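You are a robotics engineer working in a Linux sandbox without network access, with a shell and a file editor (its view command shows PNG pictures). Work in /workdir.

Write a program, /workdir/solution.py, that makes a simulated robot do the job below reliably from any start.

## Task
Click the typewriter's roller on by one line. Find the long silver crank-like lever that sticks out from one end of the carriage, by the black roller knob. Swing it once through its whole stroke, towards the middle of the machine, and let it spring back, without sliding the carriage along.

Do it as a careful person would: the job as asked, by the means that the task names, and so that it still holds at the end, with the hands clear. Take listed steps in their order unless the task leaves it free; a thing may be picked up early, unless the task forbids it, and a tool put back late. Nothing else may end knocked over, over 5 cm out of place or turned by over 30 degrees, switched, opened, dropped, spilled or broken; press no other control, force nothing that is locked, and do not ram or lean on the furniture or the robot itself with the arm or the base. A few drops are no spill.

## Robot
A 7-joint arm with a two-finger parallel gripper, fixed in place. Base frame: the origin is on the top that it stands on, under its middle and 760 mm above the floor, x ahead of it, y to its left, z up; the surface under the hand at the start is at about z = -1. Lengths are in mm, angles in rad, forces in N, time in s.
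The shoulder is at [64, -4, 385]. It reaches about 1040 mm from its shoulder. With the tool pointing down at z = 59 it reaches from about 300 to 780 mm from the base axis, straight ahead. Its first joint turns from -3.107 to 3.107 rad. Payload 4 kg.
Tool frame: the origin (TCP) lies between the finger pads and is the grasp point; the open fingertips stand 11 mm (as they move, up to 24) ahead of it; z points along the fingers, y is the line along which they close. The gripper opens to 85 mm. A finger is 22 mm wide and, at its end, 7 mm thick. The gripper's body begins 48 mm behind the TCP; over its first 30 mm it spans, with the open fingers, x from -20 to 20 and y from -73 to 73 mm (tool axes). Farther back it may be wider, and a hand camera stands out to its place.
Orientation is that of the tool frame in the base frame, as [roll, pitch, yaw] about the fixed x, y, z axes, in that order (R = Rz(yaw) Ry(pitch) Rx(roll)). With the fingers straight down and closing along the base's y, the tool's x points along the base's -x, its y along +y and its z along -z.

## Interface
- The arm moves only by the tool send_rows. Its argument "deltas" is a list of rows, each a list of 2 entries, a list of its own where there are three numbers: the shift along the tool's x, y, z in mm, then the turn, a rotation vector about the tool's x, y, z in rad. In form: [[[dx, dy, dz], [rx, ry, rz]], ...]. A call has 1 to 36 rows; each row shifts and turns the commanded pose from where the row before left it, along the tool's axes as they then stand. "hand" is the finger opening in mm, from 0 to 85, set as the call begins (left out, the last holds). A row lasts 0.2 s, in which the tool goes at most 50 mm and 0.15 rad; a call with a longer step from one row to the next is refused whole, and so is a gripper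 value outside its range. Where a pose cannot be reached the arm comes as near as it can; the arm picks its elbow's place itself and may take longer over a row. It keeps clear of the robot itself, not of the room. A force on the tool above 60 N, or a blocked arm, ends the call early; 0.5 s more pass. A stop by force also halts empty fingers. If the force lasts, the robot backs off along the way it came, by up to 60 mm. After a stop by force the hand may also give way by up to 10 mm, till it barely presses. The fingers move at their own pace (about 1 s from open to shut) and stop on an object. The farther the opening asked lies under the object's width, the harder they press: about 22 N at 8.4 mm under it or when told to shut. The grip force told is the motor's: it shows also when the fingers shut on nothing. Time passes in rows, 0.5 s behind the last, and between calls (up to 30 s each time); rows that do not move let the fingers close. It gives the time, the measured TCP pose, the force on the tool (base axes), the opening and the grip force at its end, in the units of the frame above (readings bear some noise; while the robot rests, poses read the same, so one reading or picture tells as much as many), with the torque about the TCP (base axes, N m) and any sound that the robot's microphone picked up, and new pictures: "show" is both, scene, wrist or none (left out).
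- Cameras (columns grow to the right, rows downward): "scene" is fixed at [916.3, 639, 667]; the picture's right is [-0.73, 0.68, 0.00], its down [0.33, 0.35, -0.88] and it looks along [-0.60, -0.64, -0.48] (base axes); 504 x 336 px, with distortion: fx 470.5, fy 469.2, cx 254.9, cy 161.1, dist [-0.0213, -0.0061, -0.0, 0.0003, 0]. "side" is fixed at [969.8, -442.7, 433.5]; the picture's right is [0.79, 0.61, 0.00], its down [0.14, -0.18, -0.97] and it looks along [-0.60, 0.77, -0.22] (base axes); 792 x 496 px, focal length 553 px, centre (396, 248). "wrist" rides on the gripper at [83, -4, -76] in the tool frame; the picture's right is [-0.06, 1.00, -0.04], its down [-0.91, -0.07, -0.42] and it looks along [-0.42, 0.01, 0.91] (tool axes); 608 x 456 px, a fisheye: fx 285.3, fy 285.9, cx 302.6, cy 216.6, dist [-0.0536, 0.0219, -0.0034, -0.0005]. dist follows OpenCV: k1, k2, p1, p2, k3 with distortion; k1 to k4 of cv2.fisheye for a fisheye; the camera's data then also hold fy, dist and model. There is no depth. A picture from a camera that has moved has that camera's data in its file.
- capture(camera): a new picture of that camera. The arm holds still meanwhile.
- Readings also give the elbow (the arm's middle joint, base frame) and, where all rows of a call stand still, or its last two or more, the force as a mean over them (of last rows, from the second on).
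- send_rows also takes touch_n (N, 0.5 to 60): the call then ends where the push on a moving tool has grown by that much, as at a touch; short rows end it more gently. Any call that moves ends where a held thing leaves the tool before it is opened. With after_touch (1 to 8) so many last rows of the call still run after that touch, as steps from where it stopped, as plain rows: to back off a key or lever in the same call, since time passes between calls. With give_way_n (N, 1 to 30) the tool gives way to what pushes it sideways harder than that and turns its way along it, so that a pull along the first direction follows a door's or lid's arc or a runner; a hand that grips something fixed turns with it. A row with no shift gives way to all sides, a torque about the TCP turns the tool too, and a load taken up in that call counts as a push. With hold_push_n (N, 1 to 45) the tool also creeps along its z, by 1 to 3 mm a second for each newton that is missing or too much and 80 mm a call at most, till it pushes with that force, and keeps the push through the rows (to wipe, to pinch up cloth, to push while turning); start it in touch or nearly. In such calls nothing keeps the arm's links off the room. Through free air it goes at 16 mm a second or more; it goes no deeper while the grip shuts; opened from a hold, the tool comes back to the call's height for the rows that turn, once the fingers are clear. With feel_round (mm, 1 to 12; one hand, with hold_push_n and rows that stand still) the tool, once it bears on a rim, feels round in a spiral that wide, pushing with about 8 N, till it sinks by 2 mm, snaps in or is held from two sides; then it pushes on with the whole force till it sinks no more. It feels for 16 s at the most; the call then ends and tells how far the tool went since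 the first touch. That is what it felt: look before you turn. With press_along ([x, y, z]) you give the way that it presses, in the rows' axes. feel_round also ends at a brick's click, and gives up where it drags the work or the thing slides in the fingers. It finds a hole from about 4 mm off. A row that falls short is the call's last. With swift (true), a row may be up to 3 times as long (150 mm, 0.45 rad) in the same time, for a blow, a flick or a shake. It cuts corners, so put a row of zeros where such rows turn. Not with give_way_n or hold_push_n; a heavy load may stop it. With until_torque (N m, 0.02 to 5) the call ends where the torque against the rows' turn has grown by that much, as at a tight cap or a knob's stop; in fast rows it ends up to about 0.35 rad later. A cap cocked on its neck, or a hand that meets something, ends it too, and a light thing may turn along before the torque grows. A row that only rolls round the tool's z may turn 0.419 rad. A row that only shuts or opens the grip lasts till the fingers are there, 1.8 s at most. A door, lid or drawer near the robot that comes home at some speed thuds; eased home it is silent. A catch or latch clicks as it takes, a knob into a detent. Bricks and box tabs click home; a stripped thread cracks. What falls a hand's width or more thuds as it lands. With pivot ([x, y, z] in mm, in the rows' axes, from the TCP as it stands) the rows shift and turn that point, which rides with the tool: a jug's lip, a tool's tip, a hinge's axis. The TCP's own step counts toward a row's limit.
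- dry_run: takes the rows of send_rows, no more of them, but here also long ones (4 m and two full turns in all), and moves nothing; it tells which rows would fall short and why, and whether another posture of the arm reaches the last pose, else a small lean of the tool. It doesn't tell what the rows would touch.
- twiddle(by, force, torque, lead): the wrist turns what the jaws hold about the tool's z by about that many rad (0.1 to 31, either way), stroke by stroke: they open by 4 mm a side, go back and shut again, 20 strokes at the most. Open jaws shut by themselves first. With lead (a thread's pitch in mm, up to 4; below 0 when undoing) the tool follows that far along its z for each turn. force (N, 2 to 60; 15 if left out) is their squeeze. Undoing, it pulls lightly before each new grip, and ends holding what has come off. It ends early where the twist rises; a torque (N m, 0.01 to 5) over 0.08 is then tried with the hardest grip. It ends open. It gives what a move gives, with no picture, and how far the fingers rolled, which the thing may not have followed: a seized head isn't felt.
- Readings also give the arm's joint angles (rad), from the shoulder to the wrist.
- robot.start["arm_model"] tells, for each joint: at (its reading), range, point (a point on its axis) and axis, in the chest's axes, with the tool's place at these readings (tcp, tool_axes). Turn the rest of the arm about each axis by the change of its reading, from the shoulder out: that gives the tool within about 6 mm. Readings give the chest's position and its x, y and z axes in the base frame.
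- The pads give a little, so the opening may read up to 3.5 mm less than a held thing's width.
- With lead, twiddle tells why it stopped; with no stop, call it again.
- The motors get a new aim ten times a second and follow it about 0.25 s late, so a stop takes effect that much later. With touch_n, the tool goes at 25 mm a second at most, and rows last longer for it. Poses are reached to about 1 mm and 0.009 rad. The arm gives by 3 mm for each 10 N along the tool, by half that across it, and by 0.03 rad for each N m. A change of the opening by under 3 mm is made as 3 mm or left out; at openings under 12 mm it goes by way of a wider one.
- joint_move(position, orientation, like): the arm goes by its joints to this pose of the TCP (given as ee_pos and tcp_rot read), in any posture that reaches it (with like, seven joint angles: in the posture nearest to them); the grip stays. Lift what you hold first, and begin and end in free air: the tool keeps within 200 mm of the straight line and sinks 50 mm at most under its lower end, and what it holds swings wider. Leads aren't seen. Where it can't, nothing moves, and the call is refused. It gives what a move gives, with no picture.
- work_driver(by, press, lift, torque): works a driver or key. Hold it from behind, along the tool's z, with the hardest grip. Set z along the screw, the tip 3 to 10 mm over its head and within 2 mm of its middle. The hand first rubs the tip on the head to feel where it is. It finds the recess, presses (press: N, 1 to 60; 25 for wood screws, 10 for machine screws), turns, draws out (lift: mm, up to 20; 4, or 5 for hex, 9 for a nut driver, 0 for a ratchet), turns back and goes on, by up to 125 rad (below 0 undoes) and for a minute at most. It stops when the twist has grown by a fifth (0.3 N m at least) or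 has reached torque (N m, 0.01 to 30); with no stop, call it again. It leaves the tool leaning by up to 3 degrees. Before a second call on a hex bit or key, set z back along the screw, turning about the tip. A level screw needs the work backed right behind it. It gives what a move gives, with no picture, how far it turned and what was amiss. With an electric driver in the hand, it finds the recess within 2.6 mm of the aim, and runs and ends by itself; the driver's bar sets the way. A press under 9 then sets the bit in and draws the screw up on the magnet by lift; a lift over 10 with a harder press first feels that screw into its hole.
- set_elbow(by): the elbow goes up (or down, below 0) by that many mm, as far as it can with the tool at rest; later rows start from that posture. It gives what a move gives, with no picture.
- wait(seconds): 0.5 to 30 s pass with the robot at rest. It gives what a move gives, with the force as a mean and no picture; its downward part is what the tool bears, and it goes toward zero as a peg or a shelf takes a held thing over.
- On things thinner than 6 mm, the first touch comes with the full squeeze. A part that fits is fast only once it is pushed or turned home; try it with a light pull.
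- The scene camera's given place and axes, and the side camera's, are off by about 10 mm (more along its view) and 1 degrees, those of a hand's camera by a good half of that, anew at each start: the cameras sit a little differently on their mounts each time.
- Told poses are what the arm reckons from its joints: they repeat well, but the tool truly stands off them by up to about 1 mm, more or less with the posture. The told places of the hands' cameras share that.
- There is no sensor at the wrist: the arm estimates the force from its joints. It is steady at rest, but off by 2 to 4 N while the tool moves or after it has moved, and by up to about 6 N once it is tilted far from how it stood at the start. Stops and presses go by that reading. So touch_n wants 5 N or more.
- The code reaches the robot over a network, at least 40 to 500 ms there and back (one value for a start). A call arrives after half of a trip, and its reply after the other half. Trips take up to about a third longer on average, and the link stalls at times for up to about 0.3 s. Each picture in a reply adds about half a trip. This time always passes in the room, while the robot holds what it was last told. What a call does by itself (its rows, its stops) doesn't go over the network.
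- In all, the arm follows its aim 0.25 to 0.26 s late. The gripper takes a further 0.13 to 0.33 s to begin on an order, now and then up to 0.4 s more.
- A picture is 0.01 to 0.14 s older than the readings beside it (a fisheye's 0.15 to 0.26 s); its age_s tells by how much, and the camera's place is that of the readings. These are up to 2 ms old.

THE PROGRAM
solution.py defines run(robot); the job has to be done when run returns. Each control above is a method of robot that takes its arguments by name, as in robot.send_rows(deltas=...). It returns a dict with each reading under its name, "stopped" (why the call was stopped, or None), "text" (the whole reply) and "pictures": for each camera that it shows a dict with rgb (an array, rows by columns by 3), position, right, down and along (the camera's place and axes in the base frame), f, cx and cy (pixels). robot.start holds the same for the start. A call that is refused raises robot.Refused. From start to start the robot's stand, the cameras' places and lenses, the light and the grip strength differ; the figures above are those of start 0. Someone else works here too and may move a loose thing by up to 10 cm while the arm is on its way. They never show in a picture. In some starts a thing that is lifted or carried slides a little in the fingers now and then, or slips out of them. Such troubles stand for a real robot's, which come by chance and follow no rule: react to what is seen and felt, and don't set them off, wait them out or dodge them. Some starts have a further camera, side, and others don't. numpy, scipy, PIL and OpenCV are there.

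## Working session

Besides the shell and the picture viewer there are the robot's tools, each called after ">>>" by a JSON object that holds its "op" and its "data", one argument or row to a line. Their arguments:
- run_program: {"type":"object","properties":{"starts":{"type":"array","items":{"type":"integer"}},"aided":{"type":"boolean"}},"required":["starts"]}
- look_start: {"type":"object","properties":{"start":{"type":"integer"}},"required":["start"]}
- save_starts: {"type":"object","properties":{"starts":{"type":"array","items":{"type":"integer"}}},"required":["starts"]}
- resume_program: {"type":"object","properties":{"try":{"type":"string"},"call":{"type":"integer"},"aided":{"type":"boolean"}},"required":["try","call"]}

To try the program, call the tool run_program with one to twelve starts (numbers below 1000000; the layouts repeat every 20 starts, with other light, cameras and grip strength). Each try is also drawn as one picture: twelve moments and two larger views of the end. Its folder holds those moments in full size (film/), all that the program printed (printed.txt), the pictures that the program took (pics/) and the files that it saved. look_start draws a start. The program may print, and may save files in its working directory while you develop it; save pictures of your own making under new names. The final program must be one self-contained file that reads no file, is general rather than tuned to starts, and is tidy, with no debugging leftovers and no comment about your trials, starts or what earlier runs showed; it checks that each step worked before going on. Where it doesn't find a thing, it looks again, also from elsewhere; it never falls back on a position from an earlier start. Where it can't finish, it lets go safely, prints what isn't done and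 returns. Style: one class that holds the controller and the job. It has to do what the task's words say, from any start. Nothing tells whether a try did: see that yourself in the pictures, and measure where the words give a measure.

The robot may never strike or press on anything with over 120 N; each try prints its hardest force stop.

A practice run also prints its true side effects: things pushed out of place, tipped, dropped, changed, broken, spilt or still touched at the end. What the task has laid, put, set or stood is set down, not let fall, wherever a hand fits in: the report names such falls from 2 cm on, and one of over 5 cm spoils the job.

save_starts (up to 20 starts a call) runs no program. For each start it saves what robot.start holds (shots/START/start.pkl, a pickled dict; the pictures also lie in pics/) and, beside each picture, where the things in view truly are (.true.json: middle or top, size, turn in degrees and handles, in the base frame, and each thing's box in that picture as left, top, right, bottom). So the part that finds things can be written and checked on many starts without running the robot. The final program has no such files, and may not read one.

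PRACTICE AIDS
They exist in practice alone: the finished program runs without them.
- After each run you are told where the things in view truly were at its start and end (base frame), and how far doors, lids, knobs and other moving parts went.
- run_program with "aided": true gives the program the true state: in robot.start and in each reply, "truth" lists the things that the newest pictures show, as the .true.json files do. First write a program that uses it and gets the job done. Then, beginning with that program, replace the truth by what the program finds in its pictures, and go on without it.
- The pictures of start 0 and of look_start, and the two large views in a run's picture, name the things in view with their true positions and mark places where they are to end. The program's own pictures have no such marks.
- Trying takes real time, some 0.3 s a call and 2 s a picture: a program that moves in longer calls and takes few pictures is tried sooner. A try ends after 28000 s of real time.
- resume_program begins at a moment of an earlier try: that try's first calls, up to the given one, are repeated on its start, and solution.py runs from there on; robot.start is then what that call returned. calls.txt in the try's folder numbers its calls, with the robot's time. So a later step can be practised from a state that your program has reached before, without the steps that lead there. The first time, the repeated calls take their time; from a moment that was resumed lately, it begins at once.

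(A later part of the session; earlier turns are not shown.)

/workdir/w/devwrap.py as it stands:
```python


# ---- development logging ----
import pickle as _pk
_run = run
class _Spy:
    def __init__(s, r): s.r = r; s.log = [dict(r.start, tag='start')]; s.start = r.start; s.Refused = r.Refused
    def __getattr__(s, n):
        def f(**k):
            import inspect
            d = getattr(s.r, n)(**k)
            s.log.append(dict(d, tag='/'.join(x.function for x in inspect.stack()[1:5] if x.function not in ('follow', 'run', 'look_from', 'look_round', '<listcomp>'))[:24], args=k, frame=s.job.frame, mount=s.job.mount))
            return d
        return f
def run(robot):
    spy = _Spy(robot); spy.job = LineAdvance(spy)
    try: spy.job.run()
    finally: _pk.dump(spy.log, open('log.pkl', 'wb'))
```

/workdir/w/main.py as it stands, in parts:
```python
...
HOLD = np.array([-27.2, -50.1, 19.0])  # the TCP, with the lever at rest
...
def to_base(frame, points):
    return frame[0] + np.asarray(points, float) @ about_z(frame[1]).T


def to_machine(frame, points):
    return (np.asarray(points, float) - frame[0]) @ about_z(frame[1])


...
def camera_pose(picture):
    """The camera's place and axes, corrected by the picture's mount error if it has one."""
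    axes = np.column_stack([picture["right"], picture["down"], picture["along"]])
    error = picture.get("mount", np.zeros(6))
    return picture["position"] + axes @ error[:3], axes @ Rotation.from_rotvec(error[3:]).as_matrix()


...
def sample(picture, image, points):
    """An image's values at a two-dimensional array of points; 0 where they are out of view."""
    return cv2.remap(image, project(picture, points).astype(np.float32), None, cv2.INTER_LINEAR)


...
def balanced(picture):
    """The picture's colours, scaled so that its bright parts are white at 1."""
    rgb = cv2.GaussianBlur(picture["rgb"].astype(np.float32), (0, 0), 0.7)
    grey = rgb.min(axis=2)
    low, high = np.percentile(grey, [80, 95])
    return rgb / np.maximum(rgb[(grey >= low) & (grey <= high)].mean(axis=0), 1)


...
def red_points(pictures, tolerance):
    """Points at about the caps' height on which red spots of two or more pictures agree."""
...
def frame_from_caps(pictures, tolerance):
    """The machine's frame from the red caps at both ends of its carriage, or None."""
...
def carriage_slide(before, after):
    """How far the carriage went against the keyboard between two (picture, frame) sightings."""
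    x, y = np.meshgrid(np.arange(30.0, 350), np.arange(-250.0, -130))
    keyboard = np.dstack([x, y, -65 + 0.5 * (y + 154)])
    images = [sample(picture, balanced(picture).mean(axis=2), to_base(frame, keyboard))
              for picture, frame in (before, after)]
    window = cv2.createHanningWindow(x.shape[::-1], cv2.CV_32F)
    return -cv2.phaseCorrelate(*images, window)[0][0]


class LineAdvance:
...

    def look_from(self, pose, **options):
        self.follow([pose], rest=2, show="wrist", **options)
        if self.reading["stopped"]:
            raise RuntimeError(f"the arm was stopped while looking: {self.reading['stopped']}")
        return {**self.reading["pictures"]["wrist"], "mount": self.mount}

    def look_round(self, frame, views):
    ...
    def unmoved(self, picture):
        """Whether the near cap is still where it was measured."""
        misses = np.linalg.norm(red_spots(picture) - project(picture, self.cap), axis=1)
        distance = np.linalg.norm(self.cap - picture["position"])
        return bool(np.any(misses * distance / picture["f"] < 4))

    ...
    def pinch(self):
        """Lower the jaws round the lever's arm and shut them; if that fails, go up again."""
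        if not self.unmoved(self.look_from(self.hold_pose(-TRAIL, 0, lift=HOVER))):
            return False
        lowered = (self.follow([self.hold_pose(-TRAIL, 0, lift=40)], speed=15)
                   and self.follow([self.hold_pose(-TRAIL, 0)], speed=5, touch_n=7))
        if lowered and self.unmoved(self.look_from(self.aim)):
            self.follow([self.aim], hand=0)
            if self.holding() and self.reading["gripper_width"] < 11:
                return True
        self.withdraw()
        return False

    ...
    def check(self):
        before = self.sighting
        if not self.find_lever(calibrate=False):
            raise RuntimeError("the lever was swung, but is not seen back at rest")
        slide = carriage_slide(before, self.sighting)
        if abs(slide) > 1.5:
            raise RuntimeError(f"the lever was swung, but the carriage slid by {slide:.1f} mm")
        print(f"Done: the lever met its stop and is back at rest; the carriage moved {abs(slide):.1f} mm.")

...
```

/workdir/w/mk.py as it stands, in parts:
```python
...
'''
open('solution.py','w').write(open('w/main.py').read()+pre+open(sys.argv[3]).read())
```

```bash
cd /workdir && cat > w/t6.py <<'EOF'
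import sys,glob,time; sys.path.insert(0,'w')
from rep import *
from multiprocessing import Pool
def one(r):
    cv2.setNumThreads(1)
    log=pickle.load(open(r+'/log.pkl','rb'));m=log[-1]['mount']
    if not log[-1]['tag'].startswith('find_lever'): return r
    P=lambda i,m=m:{**log[i]['pictures']['wrist'],'mount':m}
    a=[P(i) for i in (7,8,9)];fa=frame_from_caps(a,2.5)
    b=[P(i) for i in (-3,-2,-1)];fb=frame_from_caps(b,2.5)
    pl=camera_pose(b[0])[0];f2=(pl+(fb[0]-pl)*(fa[0][2]-pl[2])/(fb[0][2]-pl[2]),fb[1])
    f3=(np.r_[fb[0][:2],fa[0][2]],fb[1])
    return r,round(fb[0][2]-fa[0][2],1),[round(carriage_slide((a[0],fa),(b[0],f)),1) for f in (fb,f2,f3)], [to_machine(fb,p).round(1).tolist() for p in red_points(b,2.5) if np.linalg.norm(to_machine(fb,p))<60]
for x in Pool(8).map(one,sys.argv[1:]): print(x)
EOF
python3 w/t6.py runs/01[0179]_*
```

```text
('runs/010_start0', np.float64(-2.6), [-1.5, 0.5, -1.1], [[14.0, 22.0, 10.7]])
('runs/010_start16', np.float64(1.5), [-0.1, -0.9, -0.3], [[14.0, 22.0, 10.7]])
('runs/010_start3', np.float64(-0.3), [-0.5, -0.5, -0.5], [[14.0, 22.0, 10.7]])
('runs/010_start9', np.float64(-0.3), [-0.4, -0.2, -0.4], [[14.0, 22.0, 10.7]])
('runs/011_start1', np.float64(-0.0), [0.1, 0.1, 0.1], [[14.0, 22.0, 10.7]])
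runs/011_start10
('runs/011_start11', np.float64(-0.6), [-0.1, 0.2, -0.1], [[14.0, 22.0, 10.7]])
runs/011_start12
('runs/011_start14', np.float64(0.6), [0.4, 0.1, 0.4], [[14.0, 22.0, 10.7]])
('runs/011_start15', np.float64(0.4), [-0.1, -0.4, -0.2], [[14.0, 22.0, 10.7]])
('runs/011_start2', np.float64(0.9), [-0.2, -0.3, -0.3], [[14.0, 22.0, 10.7]])
('runs/011_start4', np.float64(-0.1), [0.3, 0.3, 0.4], [[14.0, 22.0, 10.7]])
('runs/011_start5', np.float64(0.8), [0.3, -0.3, 0.2], [[14.0, 22.0, 10.7]])
('runs/011_start6', np.float64(-0.4), [0.0, 0.3, 0.1], [[14.0, 22.0, 10.7]])
('runs/011_start7', np.float64(-0.1), [-0.5, -0.4, -0.4], [[14.0, 22.0, 10.7]])
('runs/011_start8', np.float64(-3.3), [-2.0, -0.0, -1.7], [[14.0, 22.0, 10.7]])
('runs/017_start0', np.float64(-0.3), [0.5, 0.8, 0.6], [[14.0, 22.0, 10.7]])
('runs/017_start1', np.float64(-0.1), [-0.3, -0.3, -0.3], [[14.0, 22.0, 10.7]])
('runs/017_start10', np.float64(0.0), [-0.1, -0.1, -0.1], [[14.0, 22.0, 10.7]])
('runs/017_start12', np.float64(-1.5), [-0.6, 0.5, -0.2], [[14.0, 22.0, 10.7]])
('runs/019_start0', np.float64(0.1), [0.4, 0.3, 0.4], [[14.0, 22.0, 10.7]])
('runs/019_start10', np.float64(0.9), [0.8, 0.4, 0.8], [[14.0, 22.0, 10.7]])
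('runs/019_start12', np.float64(-0.3), [-0.6, -0.3, -0.5], [[14.0, 22.0, 10.7]])
('runs/019_start17', np.float64(-0.1), [-0.0, 0.0, -0.0], [[14.0, 22.0, 10.7]])
('runs/019_start18', np.float64(0.1), [0.2, 0.1, 0.1], [[14.0, 22.0, 10.7]])
('runs/019_start19', np.float64(-1.2), [-0.0, 0.6, -0.1], [[14.0, 22.0, 10.7]])
```

```bash
cd /workdir && python3 - <<'EOF'
s=open('w/main.py').read()
def sub(a,b):
    global s
    assert s.count(a)==1,(s.count(a),a)
    s=s.replace(a,b)
sub('''    images = [sample(picture, balanced(picture).mean(axis=2), to_base(frame, keyboard))
              for picture, frame in (before, after)]
''','''    height, images = before[1][0][2], []
    for picture, (origin, yaw) in (before, after):
        eye = camera_pose(picture)[0]
        origin = eye + (origin - eye) * (height - eye[2]) / (origin[2] - eye[2])  # same height in both
        images.append(sample(picture, balanced(picture).mean(axis=2), to_base((origin, yaw), keyboard)))
''')
sub("abs(slide) > 1.5","abs(slide) > 1.7")
sub('''    def look_from(self, pose, **options):
''','''    def wrist_picture(self):
        return {**self.reading["pictures"]["wrist"], "mount": self.mount}

    def look_from(self, pose, **options):
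''')
sub('''{self.reading['stopped']}")
        return {**self.reading["pictures"]["wrist"], "mount": self.mount}
''','''{self.reading['stopped']}")
        return self.wrist_picture()
''')
sub('''speed=5, touch_n=7))
        if lowered and self.unmoved(self.look_from(self.aim)):''','''speed=5, rest=2, touch_n=7, show="wrist"))
        if lowered and self.unmoved(self.wrist_picture()):''')
open('w/main.py','w').write(s)
EOF
python3 - <<'EOF'
import sys,glob,json,pickle; sys.path.insert(0,'w')
from rep import *
print(pickle.load(open('shots/0/start.pkl','rb'))['arm_model'])
rows=[]
for d in sorted(glob.glob('shots/*'),key=lambda s:int(s.split('/')[1])):
    th={}
    for f in glob.glob(d+'/pics/*.true.json'):
        for x in json.load(open(f))['things']: th[x['name']]=x
    if 'carriage return lever' not in th or 'carriage' not in th: print(d,'no lever');continue
    F=(np.array(th['carriage return lever']['pivot']),np.degrees(np.arctan2(th['carriage']['axis'][1],th['carriage']['axis'][0])))
    for n,x in th.items():
        if 'now' in x or 'size' not in x: continue
        m=x.get('middle') or x.get('top')
        q=to_machine(F,m)
        rows.append((round(float(np.hypot(*(q-HOLD)[:2]))),d,n,q.round().tolist(),x['size']))
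for r in sorted(rows)[:8]: print(r)
print('tall')
for r in [r for r in sorted(rows) if r[3][2]+r[4][2]/2>-30][:12]: print(r)
EOF
```

```text
{'at': [0.86027, 0.24295, 0.07313, 1.32052, -0.01745, 1.57848, 2.35235], 'range': [[-3.05433, 3.05433], [-2.19911, 2.19911], [-3.05433, 3.05433], [0.03491, 2.53073], [-3.05433, 3.05433], [-2.04204, 2.04204], [-3.05433, 3.05433]], 'point': [[60.0, 0.0, -128.3], [64.1, -3.5, 0.0], [101.9, 30.7, 204.2], [130.4, 73.6, 408.3], [272.7, 226.0, 409.9], [347.1, 301.3, 410.7], [347.1, 301.5, 243.3]], 'axis': [[0.0, 0.0, 1.0], [-0.758, 0.6522, 0.0], [-0.1569, -0.1824, -0.9706], [-0.7098, 0.7042, -0.0176], [-0.7042, -0.7099, -0.008], [-0.71, 0.7042, -0.0002], [-0.0003, -0.0001, 1.0]], 'slides': [False, False, False, False, False, False, False], 'tcp': [347.1, 301.5, 101.2], 'tool_axes': [[-1.0, -0.0003, -0.0003], [-0.0003, 1.0, 0.0001], [0.0003, 0.0001, -1.0]]}Traceback (most recent call last):
  File "<stdin>", line 15, in <module>
ValueError: cannot convert float NaN to integer
```

```bash
cd /workdir && python3 - <<'EOF'
import sys,glob,json,pickle; sys.path.insert(0,'w')
from rep import *
rows=[]
for d in sorted(glob.glob('shots/*'),key=lambda s:int(s.split('/')[1])):
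    th={}
    for f in glob.glob(d+'/pics/*.true.json'):
        for x in json.load(open(f))['things']: th[x['name']]=x
    if 'carriage return lever' not in th or 'carriage' not in th: print(d,'no lever');continue
    F=(np.array(th['carriage return lever']['pivot']),np.degrees(np.arctan2(th['carriage']['axis'][1],th['carriage']['axis'][0])))
    for n,x in th.items():
        if 'now' in x or 'size' not in x: continue
        m=next((x[k] for k in ('middle','top','centre','center','position','pos') if x.get(k) is not None),None)
        if m is None: last=x; continue
        q=to_machine(F,m)
        rows.append((round(float(np.hypot(*(q-HOLD)[:2]))),d,n,q.round().tolist(),x['size']))
print(len(rows), globals().get('last'))
for r in sorted(rows)[:8]: print(r)
print('tall')
for r in [r for r in sorted(rows) if r[3][2]+r[4][2]/2>-30][:12]: print(r)
for r in sorted(glob.glob('runs/019*')):
    log=pickle.load(open(r+'/log.pkl','rb'))
    k=[k for k in log[1] if 'joint' in k][0]
    J=np.array([d[k] for d in log[1:] if k in d]);print(r,J.min(0).round(1),J.max(0).round(1))
EOF
```

```text
12 None
(205, 'shots/24', 'paperback', [-119.0, -233.0, -39.0], [22.0, 128.0, 198.0])
(205, 'shots/44', 'paperback', [-119.0, -233.0, -39.0], [22.0, 128.0, 198.0])
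(212, 'shots/32', 'paperback', [-74.0, -257.0, -48.0], [28.0, 112.0, 178.0])
(215, 'shots/1', 'tumbler', [-87.0, -257.0, -91.0], [80.0, 78.0, 92.0])
(217, 'shots/19', 'desk calendar', [-103.0, -253.0, -73.0], [130.0, 84.0, 130.0])
(217, 'shots/59', 'desk calendar', [-103.0, -253.0, -73.0], [130.0, 84.0, 130.0])
(218, 'shots/9', 'paperback', [-125.0, -245.0, -39.0], [22.0, 128.0, 198.0])
(219, 'shots/17', 'paperback', [-114.0, -251.0, -49.0], [28.0, 112.0, 178.0])
tall
(205, 'shots/24', 'paperback', [-119.0, -233.0, -39.0], [22.0, 128.0, 198.0])
(205, 'shots/44', 'paperback', [-119.0, -233.0, -39.0], [22.0, 128.0, 198.0])
(212, 'shots/32', 'paperback', [-74.0, -257.0, -48.0], [28.0, 112.0, 178.0])
(217, 'shots/19', 'desk calendar', [-103.0, -253.0, -73.0], [130.0, 84.0, 130.0])
(217, 'shots/59', 'desk calendar', [-103.0, -253.0, -73.0], [130.0, 84.0, 130.0])
(218, 'shots/9', 'paperback', [-125.0, -245.0, -39.0], [22.0, 128.0, 198.0])
(219, 'shots/17', 'paperback', [-114.0, -251.0, -49.0], [28.0, 112.0, 178.0])
(235, 'shots/2', 'paperback', [-133.0, -259.0, -49.0], [28.0, 112.0, 178.0])
(235, 'shots/42', 'paperback', [-133.0, -259.0, -49.0], [28.0, 112.0, 178.0])
(437, 'shots/10', 'paperback', [341.0, 185.0, -49.0], [22.0, 112.0, 178.0])
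runs/019_start0 [-0.2  0.2 -0.4  1.   0.   0.6 -1.8] [ 0.4  1.   0.   2.   0.9  1.4 -0.3]
runs/019_start10 [-0.2  0.1 -0.5  1.2  0.   0.7 -1.9] [ 0.3  0.9 -0.1  2.1  1.   1.3 -0.5]
runs/019_start12 [ 0.6  0.3 -0.3  0.9 -0.1  0.6 -1.7] [ 1.2  1.   0.2  1.9  0.8  1.4 -0.3]
runs/019_start17 [ 0.5  0.2 -0.4  0.9 -0.   0.6 -1.6] [ 1.   1.   0.1  1.9  0.8  1.4 -0.3]
runs/019_start18 [-1.9  0.2 -0.2  1.1 -0.1  0.3 -1.1] [-1.4  0.9  0.3  2.1  0.6  1.5  0.1]
runs/019_start19 [-1.9  0.2 -0.2  1.1 -0.2  0.3 -1.1] [-1.4  0.9  0.4  2.1  0.6  1.5  0.1]
```

```bash
cd /workdir && cat w/main.py w/devwrap.py > solution.py && python3 -c "import solution"
```

```text
(no output)
```

>>> {"op": "run_program", "data": {
  "starts": [102,103,104,105,106,107,108,109,111,113,114,115],
  "aided": true
}}

```text
start 102: the program ran to its end; ended at 71 s after 36 calls; force stops 0; side effects: none; picture: runs/020_start102/film.png
truly, at the start (base frame, mm): carriage return lever middle [646.0, 91.0, 141.0], turned to -0.0 degrees (shut 0.0, open 30.0); carriage middle [587.0, -80.0, 101.0], slid to -59.0 (shut -102.0, open 101.0); ribbon cover lid middle [503.0, -88.0, 174.0], turned to 88.2 degrees (shut 0.0, open 89.0); full ribbon spool middle [437.0, -153.0, 110.0], turned to 0.0 degrees (shut 0.0, open 360.0); paper bail middle [563.0, -66.0, 129.0], turned to -0.0 degrees (shut 0.0, open 70.0); thin ribbon spool middle [550.0, -7.0, 110.0], turned to -0.0 degrees (shut 0.0, open 360.0); full spool ribbon middle [482.0, -133.0, 105.0], turned to -0.0 degrees (shut 0.0, open 10.0); ribbon carrier middle [513.0, -96.0, 101.0], slid to -0.0 (shut 0.0, open 12.0); thin spool ribbon middle [541.0, -55.0, 104.0], turned to -0.0 degrees (shut 0.0, open 10.0); line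 end margin stop middle [523.0, -195.0, 141.0], slid to 0.0 (shut 0.0, open 51.0); paper release lever middle [509.0, -190.0, 129.0], turned to 0.0 degrees (shut 0.0, open 26.0); seven key middle [419.0, -33.0, 61.0], slid to -0.0 (shut 0.0, open 13.0); eight key middle [408.0, -47.0, 61.0], slid to -0.0 (shut 0.0, open 13.0); six key middle [431.0, -18.0, 61.0], slid to -0.0 (shut 0.0, open 13.0); nine key middle [397.0, -62.0, 61.0], slid to -0.0 (shut 0.0, open 13.0); five key middle [442.0, -3.0, 61.0], slid to -0.0 (shut 0.0, open 13.0)
truly, at the end (base frame, mm): carriage return lever middle [646.0, 93.0, 141.0], turned to -0.0 degrees (shut 0.0, open 30.0); carriage middle [588.0, -78.0, 101.0], slid to -59.0 (shut -102.0, open 101.0); line start margin stop middle [680.0, 12.0, 142.0], slid to 0.0 (shut 0.0, open 51.0); carriage release lever middle [675.0, 26.0, 129.0], turned to -0.0 degrees (shut 0.0, open 16.0); paper guide middle [653.0, -6.0, 127.0], slid to 12.0 (shut 0.0, open 30.0); thin ribbon spool middle [550.0, -6.0, 110.0], turned to -0.0 degrees (shut 0.0, open 360.0); touch control lever middle [517.0, 28.0, 93.0], slid to 9.0 (shut 0.0, open 40.0); paper bail middle [564.0, -65.0, 129.0], turned to -0.0 degrees (shut 0.0, open 70.0); platen knob middle [569.0, -63.0, 108.0], turned to 15.0 degrees (shut 0.0, open 360.0); ribbon cover lid middle [504.0, -87.0, 174.0], turned to 88.4 degrees (shut 0.0, open 89.0); thin spool ribbon middle [542.0, -54.0, 104.0], turned to -0.0 degrees (shut 0.0, open 10.0); backspace key middle [490.0, 59.0, 61.0], slid to -0.0 (shut 0.0, open 13.0); two key middle [476.0, 42.0, 61.0], slid to -0.0 (shut 0.0, open 13.0); letter q key middle [469.0, 60.0, 52.0], slid to -0.0 (shut 0.0, open 13.0); three key middle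 [465.0, 27.0, 61.0], slid to -0.0 (shut 0.0, open 13.0); paperback middle [544.0, 301.0, 87.0], turned -23.0 degrees
truly, parts that move: carriage return lever turns from 0 (shut) to 30 (open) degrees: -0 at the start, -0 to 30 on the way, -0 at the end; carriage slides from -102 (shut) to 101 (open) mm: -59 at the start, -59 to -59 on the way, -59 at the end; ribbon cover lid turns from 0 (shut) to 89 (open) degrees: 88.2 at the start, 88.2 to 88.4 on the way, 88.4 at the end; full ribbon spool turns from 0 (shut) to 360 (open) degrees: 0 at the start, 0 to 0 on the way, 0 at the end; paper bail turns from 0 (shut) to 70 (open) degrees: -0 at the start, -0 to -0 on the way, -0 at the end; thin ribbon spool turns from 0 (shut) to 360 (open) degrees: -0 at the start, -0 to -0 on the way, -0 at the end; full spool ribbon turns from 0 (shut) to 10 (open) degrees: -0 at the start, -0 to -0 on the way, -0 at the end; ribbon carrier slides from 0 (shut) to 12 (open) mm: -0 at the start, -0 to -0 on the way, -0 at the end
Done: the lever met its stop and is back at rest; the carriage moved 0.1 mm.

start 103: the program ran to its end; ended at 61 s after 37 calls; force stops 0; side effects: none; picture: runs/020_start103/film.png
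truly, at the start (base frame, mm): carriage return lever middle [686.0, 12.0, 136.0], turned to -0.0 degrees (shut 0.0, open 30.0); carriage middle [601.0, -147.0, 96.0], slid to -59.0 (shut -102.0, open 101.0); ribbon cover lid middle [516.0, -142.0, 169.0], turned to 88.2 degrees (shut 0.0, open 89.0); line end margin stop middle [519.0, -250.0, 137.0], slid to 0.0 (shut 0.0, open 51.0); paper release lever middle [507.0, -243.0, 125.0], turned to 0.0 degrees (shut 0.0, open 26.0); full ribbon spool middle [441.0, -195.0, 105.0], turned to 0.0 degrees (shut 0.0, open 360.0); full spool ribbon middle [488.0, -183.0, 100.0], turned to -0.0 degrees (shut 0.0, open 10.0); paper bail middle [579.0, -130.0, 125.0], turned to -0.0 degrees (shut 0.0, open 70.0); ribbon carrier middle [525.0, -151.0, 96.0], slid to -0.0 (shut 0.0, open 12.0); thin spool ribbon middle [559.0, -115.0, 100.0], turned to -0.0 degrees (shut 0.0, open 10.0); type basket middle [506.0, -130.0, 74.0], slid to 0.0 (shut 0.0, open 6.0); platen knob middle [584.0, -128.0, 103.0], turned to 0.0 degrees (shut 0.0, open 360.0); tab key middle [372.0, -141.0, 57.0], slid to -0.0 (shut 0.0, open 13.0); hyphen key middle [388.0, -125.0, 57.0], slid to -0.0 (shut 0.0, open 13.0); zero key middle [402.0, -112.0, 56.0], slid to -0.0 (shut 0.0, open 13.0); letter u type bar middle [476.0, -119.0, 60.0], turned to 0.1 degrees (shut 0.0, open 121.0)
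truly, at the end (base frame, mm): carriage return lever middle [686.0, 14.0, 136.0], turned to -0.0 degrees (shut 0.0, open 30.0); carriage middle [602.0, -146.0, 96.0], slid to -59.0 (shut -102.0, open 101.0); line start margin stop middle [707.0, -71.0, 137.0], slid to 0.0 (shut 0.0, open 51.0); carriage release lever middle [705.0, -56.0, 125.0], turned to -0.0 degrees (shut 0.0, open 16.0); paper guide middle [678.0, -85.0, 123.0], slid to 12.0 (shut 0.0, open 30.0); thin ribbon spool middle [576.0, -68.0, 105.0], turned to 0.0 degrees (shut 0.0, open 360.0); touch control lever middle [549.0, -29.0, 89.0], slid to 9.0 (shut 0.0, open 40.0); paper bail middle [580.0, -128.0, 125.0], turned to -0.0 degrees (shut 0.0, open 70.0); platen knob middle [585.0, -127.0, 104.0], turned to 15.0 degrees (shut 0.0, open 360.0); thin spool ribbon middle [560.0, -114.0, 100.0], turned to -0.0 degrees (shut 0.0, open 10.0); ribbon cover lid middle [518.0, -141.0, 169.0], turned to 88.4 degrees (shut 0.0, open 89.0); letter a type bar middle [549.0, -78.0, 80.0], turned to 0.2 degrees (shut 0.0, open 131.0); two type bar middle [546.0, -79.0, 78.0], turned to 0.2 degrees (shut 0.0, open 130.0); letter z type bar middle [544.0, -79.0, 76.0], turned to 0.2 degrees (shut 0.0, open 129.0); backspace key middle [527.0, 6.0, 57.0], slid to -0.0 (shut 0.0, open 13.0); letter w type bar middle [541.0, -79.0, 74.0], turned to 0.2 degrees (shut 0.0, open 129.0)
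truly, parts that move: carriage return lever turns from 0 (shut) to 30 (open) degrees: -0 at the start, -0 to 30 on the way, -0 at the end; carriage slides from -102 (shut) to 101 (open) mm: -59 at the start, -59 to -59 on the way, -59 at the end; ribbon cover lid turns from 0 (shut) to 89 (open) degrees: 88.2 at the start, 88.2 to 88.4 on the way, 88.4 at the end; line end margin stop slides from 0 (shut) to 51 (open) mm: 0 at the start, 0 to 0 on the way, 0 at the end; paper release lever turns from 0 (shut) to 26 (open) degrees: 0 at the start, 0 to 0 on the way, 0 at the end; full ribbon spool turns from 0 (shut) to 360 (open) degrees: 0 at the start, 0 to 0 on the way, 0 at the end; full spool ribbon turns from 0 (shut) to 10 (open) degrees: -0 at the start, -0 to -0 on the way, -0 at the end; paper bail turns from 0 (shut) to 70 (open) degrees: -0 at the start, -0 to -0 on the way, -0 at the end
Done: the lever met its stop and is back at rest; the carriage moved 0.1 mm.

start 104: the program ran to its end; ended at 62 s after 37 calls; force stops 0; side effects: none; picture: runs/020_start104/film.png
truly, at the start (base frame, mm): carriage return lever middle [633.0, 51.0, 136.0], turned to -0.0 degrees (shut 0.0, open 30.0); carriage middle [556.0, -112.0, 97.0], slid to -59.0 (shut -102.0, open 101.0); ribbon cover lid middle [471.0, -111.0, 169.0], turned to 88.2 degrees (shut 0.0, open 89.0); line end margin stop middle [479.0, -218.0, 137.0], slid to 0.0 (shut 0.0, open 51.0); paper release lever middle [466.0, -212.0, 125.0], turned to 0.0 degrees (shut 0.0, open 26.0); full ribbon spool middle [398.0, -167.0, 106.0], turned to 0.0 degrees (shut 0.0, open 360.0); full spool ribbon middle [445.0, -153.0, 100.0], turned to -0.0 degrees (shut 0.0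, open 10.0); ribbon carrier middle [480.0, -119.0, 96.0], slid to -0.0 (shut 0.0, open 12.0); paper bail middle [533.0, -95.0, 125.0], turned to -0.0 degrees (shut 0.0, open 70.0); ribbon colour selector middle [349.0, -107.0, 85.0], slid to 0.0 (shut 0.0, open 16.0); thin spool ribbon middle [513.0, -82.0, 100.0], turned to -0.0 degrees (shut 0.0, open 10.0); platen knob middle [538.0, -94.0, 104.0], turned to 0.0 degrees (shut 0.0, open 360.0); nine type bar middle [418.0, -110.0, 65.0], turned to 0.1 degrees (shut 0.0, open 124.0); type basket middle [460.0, -99.0, 74.0], slid to 0.0 (shut 0.0, open 6.0); letter k type bar middle [420.0, -107.0, 64.0], turned to 0.1 degrees (shut 0.0, open 123.0); letter i type bar middle [421.0, -103.0, 63.0], turned to 0.1 degrees (shut 0.0, open 122.0)
truly, at the end (base frame, mm): carriage return lever middle [635.0, 53.0, 136.0], turned to -0.0 degrees (shut 0.0, open 30.0); carriage middle [558.0, -110.0, 96.0], slid to -59.0 (shut -102.0, open 101.0); line start margin stop middle [660.0, -30.0, 138.0], slid to 0.0 (shut 0.0, open 51.0); carriage release lever middle [657.0, -16.0, 125.0], turned to -0.0 degrees (shut 0.0, open 16.0); paper guide middle [631.0, -46.0, 123.0], slid to 12.0 (shut 0.0, open 30.0); thin ribbon spool middle [529.0, -34.0, 106.0], turned to -0.0 degrees (shut 0.0, open 360.0); touch control lever middle [500.0, 3.0, 89.0], slid to 9.0 (shut 0.0, open 40.0); paper bail middle [536.0, -94.0, 125.0], turned to -0.0 degrees (shut 0.0, open 70.0); platen knob middle [540.0, -92.0, 104.0], turned to 15.0 degrees (shut 0.0, open 360.0); thin spool ribbon middle [515.0, -81.0, 100.0], turned to -0.0 degrees (shut 0.0, open 10.0); ribbon cover lid middle [474.0, -110.0, 169.0], turned to 88.4 degrees (shut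 0.0, open 89.0); letter a type bar middle [502.0, -46.0, 80.0], turned to 0.2 degrees (shut 0.0, open 131.0); paperback middle [565.0, 244.0, 93.0], turned 81.0 degrees; two type bar middle [499.0, -46.0, 78.0], turned to 0.2 degrees (shut 0.0, open 130.0); letter z type bar middle [497.0, -46.0, 76.0], turned to 0.2 degrees (shut 0.0, open 129.0); backspace key middle [476.0, 37.0, 57.0], slid to -0.0 (shut 0.0, open 13.0)
truly, parts that move: carriage return lever turns from 0 (shut) to 30 (open) degrees: -0 at the start, -0 to 30 on the way, -0 at the end; carriage slides from -102 (shut) to 101 (open) mm: -59 at the start, -59 to -59 on the way, -59 at the end; ribbon cover lid turns from 0 (shut) to 89 (open) degrees: 88.2 at the start, 88.2 to 88.4 on the way, 88.4 at the end; line end margin stop slides from 0 (shut) to 51 (open) mm: 0 at the start, 0 to 0 on the way, 0 at the end; paper release lever turns from 0 (shut) to 26 (open) degrees: 0 at the start, 0 to 0 on the way, 0 at the end; full ribbon spool turns from 0 (shut) to 360 (open) degrees: 0 at the start, 0 to 0 on the way, 0 at the end; full spool ribbon turns from 0 (shut) to 10 (open) degrees: -0 at the start, -0 to -0 on the way, -0 at the end; ribbon carrier slides from 0 (shut) to 12 (open) mm: -0 at the start, -0 to -0 on the way, -0 at the end
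Done: the lever met its stop and is back at rest; the carriage moved 0.2 mm.

start 105: the program ran to its end; ended at 67 s after 37 calls; force stops 0; side effects: none; picture: runs/020_start105/film.png
truly, at the start (base frame, mm): carriage return lever middle [-54.0, -569.0, 140.0], turned to -0.0 degrees (shut 0.0, open 30.0); carriage middle [-217.0, -490.0, 101.0], slid to -59.0 (shut -102.0, open 101.0); touch control lever middle [-102.0, -433.0, 93.0], slid to 9.0 (shut 0.0, open 40.0); line spacing lever middle [-112.0, -571.0, 128.0], turned to 0.0 degrees (shut 0.0, open 28.0); backspace key middle [-68.0, -410.0, 61.0], slid to -0.0 (shut 0.0, open 13.0); shift lock key middle [-47.0, -390.0, 45.0], slid to -0.0 (shut 0.0, open 13.0); wide shift key middle [-36.0, -372.0, 38.0], slid to -0.0 (shut 0.0, open 13.0); thin ribbon spool middle [-140.0, -462.0, 110.0], turned to -0.0 degrees (shut 0.0, open 360.0); letter q key middle [-65.0, -389.0, 52.0], slid to -0.0 (shut 0.0, open 13.0); two key middle [-84.0, -394.0, 61.0], slid to -0.0 (shut 0.0, open 13.0); carriage release lever middle [-124.0, -590.0, 129.0], turned to -0.0 degrees (shut 0.0, open 16.0); letter a key middle [-60.0, -374.0, 44.0], slid to -0.0 (shut 0.0, open 13.0); line start margin stop middle [-138.0, -593.0, 142.0], slid to 0.0 (shut 0.0, open 51.0); letter w key middle [-79.0, -376.0, 52.0], slid to -0.0 (shut 0.0, open 13.0); three key middle [-97.0, -381.0, 61.0], slid to -0.0 (shut 0.0, open 13.0); letter z key middle [-55.0, -359.0, 37.0], slid to -0.0 (shut 0.0, open 13.0)
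truly, at the end (base frame, mm): carriage return lever middle [-52.0, -569.0, 140.0], turned to -0.0 degrees (shut 0.0, open 30.0); carriage middle [-215.0, -492.0, 101.0], slid to -59.0 (shut -102.0, open 101.0); line start margin stop middle [-136.0, -594.0, 142.0], slid to 0.0 (shut 0.0, open 51.0); carriage release lever middle [-122.0, -591.0, 129.0], turned to -0.0 degrees (shut 0.0, open 16.0); paper guide middle [-151.0, -565.0, 127.0], slid to 12.0 (shut 0.0, open 30.0); thin ribbon spool middle [-139.0, -463.0, 110.0], turned to 0.0 degrees (shut 0.0, open 360.0); touch control lever middle [-101.0, -434.0, 93.0], slid to 9.0 (shut 0.0, open 40.0); paper bail middle [-199.0, -470.0, 129.0], turned to -0.0 degrees (shut 0.0, open 70.0); platen knob middle [-197.0, -474.0, 108.0], turned to 15.0 degrees (shut 0.0, open 360.0); ribbon cover lid middle [-214.0, -408.0, 174.0], turned to 88.4 degrees (shut 0.0, open 89.0); thin spool ribbon middle [-186.0, -449.0, 104.0], turned to -0.0 degrees (shut 0.0, open 10.0); letter z type bar middle [-151.0, -431.0, 80.0], turned to 0.2 degrees (shut 0.0, open 129.0); backspace key middle [-68.0, -410.0, 61.0], slid to -0.0 (shut 0.0, open 13.0); letter w type bar middle [-152.0, -428.0, 79.0], turned to 0.2 degrees (shut 0.0, open 129.0); letter s type bar middle [-153.0, -425.0, 77.0], turned to 0.1 degrees (shut 0.0, open 128.0); two key middle [-83.0, -395.0, 61.0], slid to -0.0 (shut 0.0, open 13.0)
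truly, parts that move: carriage return lever turns from 0 (shut) to 30 (open) degrees: -0 at the start, -0 to 30 on the way, -0 at the end; carriage slides from -102 (shut) to 101 (open) mm: -59 at the start, -59 to -59 on the way, -59 at the end; touch control lever slides from 0 (shut) to 40 (open) mm: 9 at the start, 9 to 9 on the way, 9 at the end; line spacing lever turns from 0 (shut) to 28 (open) degrees: 0 at the start, 0 to 0 on the way, 0 at the end; backspace key slides from 0 (shut) to 13 (open) mm: -0 at the start, -0 to -0 on the way, -0 at the end; shift lock key slides from 0 (shut) to 13 (open) mm: -0 at the start, -0 to -0 on the way, -0 at the end; wide shift key slides from 0 (shut) to 13 (open) mm: -0 at the start, -0 to -0 on the way, -0 at the end; thin ribbon spool turns from 0 (shut) to 360 (open) degrees: -0 at the start, -0 to -0 on the way, 0 at the end
Done: the lever met its stop and is back at rest; the carriage moved 0.1 mm.

start 106: the program ran to its end; ended at 61 s after 37 calls; force stops 0; side effects: none; picture: runs/020_start106/film.png
truly, at the start (base frame, mm): carriage return lever middle [654.0, 23.0, 137.0], turned to -0.0 degrees (shut 0.0, open 30.0); carriage middle [580.0, -141.0, 97.0], slid to -59.0 (shut -102.0, open 101.0); ribbon cover lid middle [496.0, -142.0, 170.0], turned to 88.2 degrees (shut 0.0, open 89.0); line end margin stop middle [506.0, -249.0, 138.0], slid to 0.0 (shut 0.0, open 51.0); paper release lever middle [493.0, -243.0, 126.0], turned to 0.0 degrees (shut 0.0, open 26.0); full ribbon spool middle [424.0, -200.0, 107.0], turned to 0.0 degrees (shut 0.0, open 360.0); full spool ribbon middle [470.0, -184.0, 101.0], turned to -0.0 degrees (shut 0.0, open 10.0); paper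 bail middle [557.0, -125.0, 126.0], turned to -0.0 degrees (shut 0.0, open 70.0); platen knob middle [562.0, -123.0, 105.0], turned to 0.0 degrees (shut 0.0, open 360.0); type basket middle [484.0, -130.0, 75.0], slid to 0.0 (shut 0.0, open 6.0); thin ribbon spool middle [549.0, -65.0, 107.0], turned to -0.0 degrees (shut 0.0, open 360.0); eight type bar middle [449.0, -129.0, 63.0], turned to 0.1 degrees (shut 0.0, open 121.0); letter j type bar middle [451.0, -125.0, 62.0], turned to 0.1 degrees (shut 0.0, open 121.0); letter u type bar middle [453.0, -122.0, 62.0], turned to 0.1 degrees (shut 0.0, open 121.0); tab key middle [351.0, -150.0, 58.0], slid to -0.0 (shut 0.0, open 13.0); letter n type bar middle [456.0, -119.0, 61.0], turned to 0.1 degrees (shut 0.0, open 120.0)
truly, at the end (base frame, mm): carriage return lever middle [655.0, 25.0, 137.0], turned to -0.0 degrees (shut 0.0, open 30.0); carriage middle [582.0, -140.0, 97.0], slid to -59.0 (shut -102.0, open 101.0); line start margin stop middle [682.0, -58.0, 139.0], slid to 0.0 (shut 0.0, open 51.0); carriage release lever middle [678.0, -44.0, 126.0], turned to -0.0 degrees (shut 0.0, open 16.0); paper guide middle [653.0, -74.0, 124.0], slid to 12.0 (shut 0.0, open 30.0); thin ribbon spool middle [550.0, -64.0, 107.0], turned to -0.0 degrees (shut 0.0, open 360.0); touch control lever middle [521.0, -27.0, 90.0], slid to 9.0 (shut 0.0, open 40.0); paper bail middle [559.0, -124.0, 126.0], turned to -0.0 degrees (shut 0.0, open 70.0); platen knob middle [563.0, -122.0, 105.0], turned to 15.0 degrees (shut 0.0, open 360.0); ribbon cover lid middle [497.0, -141.0, 170.0], turned to 88.4 degrees (shut 0.0, open 89.0); thin spool ribbon middle [538.0, -111.0, 101.0], turned to -0.0 degrees (shut 0.0,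 open 10.0); backspace key middle [497.0, 6.0, 58.0], slid to -0.0 (shut 0.0, open 13.0); two key middle [482.0, -9.0, 58.0], slid to -0.0 (shut 0.0, open 13.0); letter q key middle [476.0, 9.0, 49.0], slid to -0.0 (shut 0.0, open 13.0); three key middle [469.0, -23.0, 58.0], slid to -0.0 (shut 0.0, open 13.0); shift lock key middle [476.0, 27.0, 41.0], slid to -0.0 (shut 0.0, open 13.0)
truly, parts that move: carriage return lever turns from 0 (shut) to 30 (open) degrees: -0 at the start, -0 to 30 on the way, -0 at the end; carriage slides from -102 (shut) to 101 (open) mm: -59 at the start, -59 to -59 on the way, -59 at the end; ribbon cover lid turns from 0 (shut) to 89 (open) degrees: 88.2 at the start, 88.2 to 88.4 on the way, 88.4 at the end; line end margin stop slides from 0 (shut) to 51 (open) mm: 0 at the start, 0 to 0 on the way, 0 at the end; paper release lever turns from 0 (shut) to 26 (open) degrees: 0 at the start, 0 to 0 on the way, 0 at the end; full ribbon spool turns from 0 (shut) to 360 (open) degrees: 0 at the start, 0 to 0 on the way, 0 at the end; full spool ribbon turns from 0 (shut) to 10 (open) degrees: -0 at the start, -0 to -0 on the way, -0 at the end; paper bail turns from 0 (shut) to 70 (open) degrees: -0 at the start, -0 to -0 on the way, -0 at the end
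Done: the lever met its stop and is back at rest; the carriage moved 0.1 mm.

start 107: the program ran to its end; ended at 67 s after 37 calls; force stops 0; side effects: none; picture: runs/020_start107/film.png
truly, at the start (base frame, mm): carriage return lever middle [-49.0, -588.0, 134.0], turned to -0.0 degrees (shut 0.0, open 30.0); carriage middle [-211.0, -508.0, 94.0], slid to -59.0 (shut -102.0, open 101.0); thin ribbon spool middle [-134.0, -480.0, 103.0], turned to -0.0 degrees (shut 0.0, open 360.0); ribbon cover lid middle [-208.0, -423.0, 167.0], turned to 88.2 degrees (shut 0.0, open 89.0); line start margin stop middle [-133.0, -611.0, 135.0], slid to 0.0 (shut 0.0, open 51.0); carriage release lever middle [-118.0, -608.0, 123.0], turned to -0.0 degrees (shut 0.0, open 16.0); backspace key middle [-61.0, -429.0, 55.0], slid to -0.0 (shut 0.0, open 13.0); paper guide middle [-148.0, -582.0, 121.0], slid to 12.0 (shut 0.0, open 30.0); two key middle [-76.0, -413.0, 54.0], slid to -0.0 (shut 0.0, open 13.0); letter q key middle [-58.0, -408.0, 46.0], slid to -0.0 (shut 0.0, open 13.0); shift lock key middle [-39.0, -409.0, 38.0], slid to -0.0 (shut 0.0, open 13.0); paper bail middle [-194.0, -486.0, 123.0], turned to -0.0 degrees (shut 0.0, open 70.0); three key middle [-89.0, -400.0, 55.0], slid to -0.0 (shut 0.0, open 13.0); wide shift key middle [-29.0, -392.0, 32.0], slid to -0.0 (shut 0.0, open 13.0); letter w key middle [-71.0, -395.0, 46.0], slid to -0.0 (shut 0.0, open 13.0); letter a key middle [-52.0, -393.0, 38.0], slid to -0.0 (shut 0.0, open 13.0)
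truly, at the end (base frame, mm): carriage return lever middle [-45.0, -588.0, 134.0], turned to -0.0 degrees (shut 0.0, open 30.0); carriage middle [-208.0, -510.0, 94.0], slid to -59.0 (shut -102.0, open 101.0); line start margin stop middle [-129.0, -612.0, 136.0], slid to 0.0 (shut 0.0, open 51.0); carriage release lever middle [-115.0, -609.0, 123.0], turned to -0.0 degrees (shut 0.0, open 16.0); paper guide middle [-144.0, -583.0, 121.0], slid to 12.0 (shut 0.0, open 30.0); thin ribbon spool middle [-132.0, -481.0, 103.0], turned to 0.0 degrees (shut 0.0, open 360.0); touch control lever middle [-94.0, -452.0, 87.0], slid to 9.0 (shut 0.0, open 40.0); paper bail middle [-192.0, -488.0, 123.0], turned to -0.0 degrees (shut 0.0, open 70.0); platen knob middle [-190.0, -492.0, 102.0], turned to 15.1 degrees (shut 0.0, open 360.0); thin spool ribbon middle [-178.0, -467.0, 98.0], turned to -0.0 degrees (shut 0.0, open 10.0); ribbon cover lid middle [-207.0, -426.0, 167.0], turned to 88.4 degrees (shut 0.0, open 89.0); backspace key middle [-60.0, -429.0, 55.0], slid to -0.0 (shut 0.0, open 13.0); two key middle [-75.0, -413.0, 55.0], slid to -0.0 (shut 0.0, open 13.0); letter q key middle [-57.0, -408.0, 46.0], slid to -0.0 (shut 0.0, open 13.0); three key middle [-89.0, -401.0, 55.0], slid to -0.0 (shut 0.0, open 13.0); shift lock key middle [-39.0, -409.0, 38.0], slid to -0.0 (shut 0.0, open 13.0)
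truly, parts that move: carriage return lever turns from 0 (shut) to 30 (open) degrees: -0 at the start, -0 to 30 on the way, -0 at the end; carriage slides from -102 (shut) to 101 (open) mm: -59 at the start, -59 to -59 on the way, -59 at the end; thin ribbon spool turns from 0 (shut) to 360 (open) degrees: -0 at the start, -0 to -0 on the way, 0 at the end; ribbon cover lid turns from 0 (shut) to 89 (open) degrees: 88.2 at the start, 88.2 to 88.4 on the way, 88.4 at the end; line start margin stop slides from 0 (shut) to 51 (open) mm: 0 at the start, 0 to 0 on the way, 0 at the end; carriage release lever turns from 0 (shut) to 16 (open) degrees: -0 at the start, -0 to -0 on the way, -0 at the end; backspace key slides from 0 (shut) to 13 (open) mm: -0 at the start, -0 to -0 on the way, -0 at the end; paper guide slides from 0 (shut) to 30 (open) mm: 12 at the start, 12 to 12 on the way, 12 at the end
Done: the lever met its stop and is back at rest; the carriage moved 0.1 mm.

start 108: the program ran to its end; ended at 66 s after 37 calls; force stops 0; side effects: none; picture: runs/020_start108/film.png
truly, at the start (base frame, mm): carriage return lever middle [610.0, 104.0, 135.0], turned to -0.0 degrees (shut 0.0, open 30.0); carriage middle [557.0, -69.0, 95.0], slid to -59.0 (shut -102.0, open 101.0)
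truly, at the end (base frame, mm): carriage return lever middle [610.0, 108.0, 135.0], turned to -0.0 degrees (shut 0.0, open 30.0); carriage middle [559.0, -66.0, 95.0], slid to -59.0 (shut -102.0, open 101.0); line start margin stop middle [647.0, 29.0, 136.0], slid to 0.0 (shut 0.0, open 51.0); carriage release lever middle [642.0, 42.0, 123.0], turned to -0.0 degrees (shut 0.0, open 16.0); paper guide middle [621.0, 9.0, 121.0], slid to 12.0 (shut 0.0, open 30.0); thin ribbon spool middle [518.0, 5.0, 104.0], turned to -0.0 degrees (shut 0.0, open 360.0); touch control lever middle [484.0, 38.0, 87.0], slid to 9.0 (shut 0.0, open 40.0); paper bail middle [534.0, -53.0, 124.0], turned to -0.0 degrees (shut 0.0, open 70.0); platen knob middle [539.0, -51.0, 102.0], turned to 15.0 degrees (shut 0.0, open 360.0); thin spool ribbon middle [512.0, -43.0, 99.0], turned to -0.0 degrees (shut 0.0, open 10.0); ribbon cover lid middle [475.0, -78.0, 168.0], turned to 88.4 degrees (shut 0.0, open 89.0); letter q type bar middle [496.0, -10.0, 80.0], turned to 0.2 degrees (shut 0.0, open 131.0); letter a type bar middle [494.0, -10.0, 78.0], turned to 0.2 degrees (shut 0.0, open 131.0); two type bar middle [491.0, -11.0, 76.0], turned to 0.2 degrees (shut 0.0, open 130.0); letter z type bar middle [488.0, -12.0, 75.0], turned to 0.2 degrees (shut 0.0, open 129.0); letter w type bar middle [486.0, -13.0, 73.0], turned to 0.2 degrees (shut 0.0, open 129.0)
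truly, parts that move: carriage return lever turns from 0 (shut) to 30 (open) degrees: -0 at the start, -0 to 30 on the way, -0 at the end; carriage slides from -102 (shut) to 101 (open) mm: -59 at the start, -59 to -59 on the way, -59 at the end; ribbon cover lid turns from 0 (shut) to 89 (open) degrees: 88.2 at the start, 88.2 to 88.4 on the way, 88.4 at the end; paper bail turns from 0 (shut) to 70 (open) degrees: -0 at the start, -0 to -0 on the way, -0 at the end; thin ribbon spool turns from 0 (shut) to 360 (open) degrees: -0 at the start, -0 to -0 on the way, -0 at the end; thin spool ribbon turns from 0 (shut) to 10 (open) degrees: -0 at the start, -0 to -0 on the way, -0 at the end; platen knob turns from 0 (shut) to 360 (open) degrees: 0 at the start, 0 to 15 on the way, 15 at the end; ribbon carrier slides from 0 (shut) to 12 (open) mm: -0 at the start, -0 to -0 on the way, -0 at the end
Done: the lever met its stop and is back at rest; the carriage moved 0.3 mm.

start 109: the program ran to its end; ended at 70 s after 37 calls; force stops 0; side effects: none; picture: runs/020_start109/film.png
truly, at the start (base frame, mm): carriage return lever middle [443.0, 482.0, 143.0], turned to -0.0 degrees (shut 0.0, open 30.0); carriage middle [504.0, 312.0, 103.0], slid to -59.0 (shut -102.0, open 101.0); paperback middle [246.0, 574.0, 99.0], turned 175.0 degrees
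truly, at the end (base frame, mm): carriage return lever middle [442.0, 483.0, 143.0], turned to -0.0 degrees (shut 0.0, open 30.0); carriage middle [504.0, 314.0, 103.0], slid to -59.0 (shut -102.0, open 101.0); line start margin stop middle [519.0, 442.0, 144.0], slid to 0.0 (shut 0.0, open 51.0); carriage release lever middle [506.0, 450.0, 131.0], turned to -0.0 degrees (shut 0.0, open 16.0); paper guide middle [510.0, 411.0, 129.0], slid to 12.0 (shut 0.0, open 30.0); thin ribbon spool middle [429.0, 346.0, 112.0], turned to 0.0 degrees (shut 0.0, open 360.0); touch control lever middle [382.0, 352.0, 95.0], slid to 9.0 (shut 0.0, open 40.0); paper bail middle [476.0, 309.0, 132.0], turned to -0.0 degrees (shut 0.0, open 70.0); platen knob middle [478.0, 314.0, 110.0], turned to 15.0 degrees (shut 0.0, open 360.0); thin spool ribbon middle [452.0, 304.0, 107.0], turned to -0.0 degrees (shut 0.0, open 10.0); ribbon cover lid middle [444.0, 254.0, 176.0], turned to 88.4 degrees (shut 0.0, open 89.0); letter z type bar middle [415.0, 315.0, 83.0], turned to 0.2 degrees (shut 0.0, open 129.0); backspace key middle [341.0, 360.0, 64.0], slid to -0.0 (shut 0.0, open 13.0); letter w type bar middle [413.0, 313.0, 81.0], turned to 0.2 degrees (shut 0.0, open 129.0); paperback middle [246.0, 574.0, 99.0], turned 175.0 degrees; letter s type bar middle [412.0, 310.0, 79.0], turned to 0.1 degrees (shut 0.0, open 128.0)
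truly, parts that move: carriage return lever turns from 0 (shut) to 30 (open) degrees: -0 at the start, -0 to 30 on the way, -0 at the end; carriage slides from -102 (shut) to 101 (open) mm: -59 at the start, -59 to -59 on the way, -59 at the end; ribbon cover lid turns from 0 (shut) to 89 (open) degrees: 88.2 at the start, 88.2 to 88.4 on the way, 88.4 at the end; paper bail turns from 0 (shut) to 70 (open) degrees: -0 at the start, -0 to -0 on the way, -0 at the end; thin ribbon spool turns from 0 (shut) to 360 (open) degrees: -0 at the start, -0 to -0 on the way, 0 at the end; thin spool ribbon turns from 0 (shut) to 10 (open) degrees: -0 at the start, -0 to -0 on the way, -0 at the end; touch control lever slides from 0 (shut) to 40 (open) mm: 9 at the start, 9 to 9 on the way, 9 at the end; platen knob turns from 0 (shut) to 360 (open) degrees: 0 at the start, 0 to 15 on the way, 15 at the end
Done: the lever met its stop and is back at rest; the carriage moved 1.0 mm.

start 111: the program ran to its end; ended at 61 s after 37 calls; force stops 0; side effects: none; picture: runs/020_start111/film.png
truly, at the start (base frame, mm): carriage return lever middle [634.0, 15.0, 139.0], turned to -0.0 degrees (shut 0.0, open 30.0); carriage middle [548.0, -144.0, 99.0], slid to -59.0 (shut -102.0, open 101.0); ribbon cover lid middle [463.0, -138.0, 172.0], turned to 88.2 degrees (shut 0.0, open 89.0); paper bail middle [526.0, -126.0, 128.0], turned to -0.0 degrees (shut 0.0, open 70.0); line end margin stop middle [466.0, -246.0, 140.0], slid to 0.0 (shut 0.0, open 51.0); full spool ribbon middle [435.0, -179.0, 103.0], turned to -0.0 degrees (shut 0.0, open 10.0); ribbon carrier middle [472.0, -147.0, 99.0], slid to -0.0 (shut 0.0, open 12.0); full ribbon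 spool middle [388.0, -191.0, 108.0], turned to 0.0 degrees (shut 0.0, open 360.0); platen knob middle [531.0, -125.0, 106.0], turned to 0.0 degrees (shut 0.0, open 360.0); thin ribbon spool middle [523.0, -66.0, 108.0], turned to -0.0 degrees (shut 0.0, open 360.0); type basket middle [453.0, -126.0, 77.0], slid to 0.0 (shut 0.0, open 6.0); slash type bar middle [402.0, -163.0, 81.0], turned to 0.1 degrees (shut 0.0, open 131.0); two type bar middle [493.0, -76.0, 81.0], turned to 0.1 degrees (shut 0.0, open 130.0); semicolon type bar middle [403.0, -157.0, 77.0], turned to 0.1 degrees (shut 0.0, open 129.0); letter z type bar middle [490.0, -76.0, 79.0], turned to 0.1 degrees (shut 0.0, open 129.0); paper guide middle [624.0, -83.0, 125.0], slid to 12.0 (shut 0.0, open 30.0)
truly, at the end (base frame, mm): carriage return lever middle [634.0, 18.0, 139.0], turned to -0.0 degrees (shut 0.0, open 30.0); carriage middle [550.0, -142.0, 99.0], slid to -59.0 (shut -102.0, open 101.0); line start margin stop middle [655.0, -67.0, 140.0], slid to 0.0 (shut 0.0, open 51.0); carriage release lever middle [653.0, -52.0, 127.0], turned to -0.0 degrees (shut 0.0, open 16.0); paper guide middle [626.0, -81.0, 125.0], slid to 12.0 (shut 0.0, open 30.0); thin ribbon spool middle [524.0, -64.0, 108.0], turned to 0.0 degrees (shut 0.0, open 360.0); touch control lever middle [497.0, -25.0, 91.0], slid to 9.0 (shut 0.0, open 40.0); paper bail middle [528.0, -124.0, 128.0], turned to -0.0 degrees (shut 0.0, open 70.0); platen knob middle [533.0, -123.0, 106.0], turned to 15.0 degrees (shut 0.0, open 360.0); thin spool ribbon middle [508.0, -110.0, 103.0], turned to -0.0 degrees (shut 0.0, open 10.0); ribbon cover lid middle [466.0, -137.0, 172.0], turned to 88.4 degrees (shut 0.0, open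 89.0); two type bar middle [494.0, -75.0, 81.0], turned to 0.2 degrees (shut 0.0, open 130.0); letter z type bar middle [491.0, -75.0, 79.0], turned to 0.2 degrees (shut 0.0, open 129.0); backspace key middle [475.0, 10.0, 60.0], slid to -0.0 (shut 0.0, open 13.0); two key middle [459.0, -5.0, 59.0], slid to -0.0 (shut 0.0, open 13.0); letter q key middle [454.0, 13.0, 50.0], slid to -0.0 (shut 0.0, open 13.0)
truly, parts that move: carriage return lever turns from 0 (shut) to 30 (open) degrees: -0 at the start, -0 to 30 on the way, -0 at the end; carriage slides from -102 (shut) to 101 (open) mm: -59 at the start, -59 to -59 on the way, -59 at the end; ribbon cover lid turns from 0 (shut) to 89 (open) degrees: 88.2 at the start, 88.2 to 88.4 on the way, 88.4 at the end; paper bail turns from 0 (shut) to 70 (open) degrees: -0 at the start, -0 to -0 on the way, -0 at the end; line end margin stop slides from 0 (shut) to 51 (open) mm: 0 at the start, 0 to 0 on the way, 0 at the end; full spool ribbon turns from 0 (shut) to 10 (open) degrees: -0 at the start, -0 to -0 on the way, -0 at the end; ribbon carrier slides from 0 (shut) to 12 (open) mm: -0 at the start, -0 to -0 on the way, -0 at the end; full ribbon spool turns from 0 (shut) to 360 (open) degrees: 0 at the start, 0 to 0 on the way, 0 at the end
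Done: the lever met its stop and is back at rest; the carriage moved 0.2 mm.

start 113: the program ran to its end; ended at 76 s after 37 calls; force stops 0; side effects: none; picture: runs/020_start113/film.png
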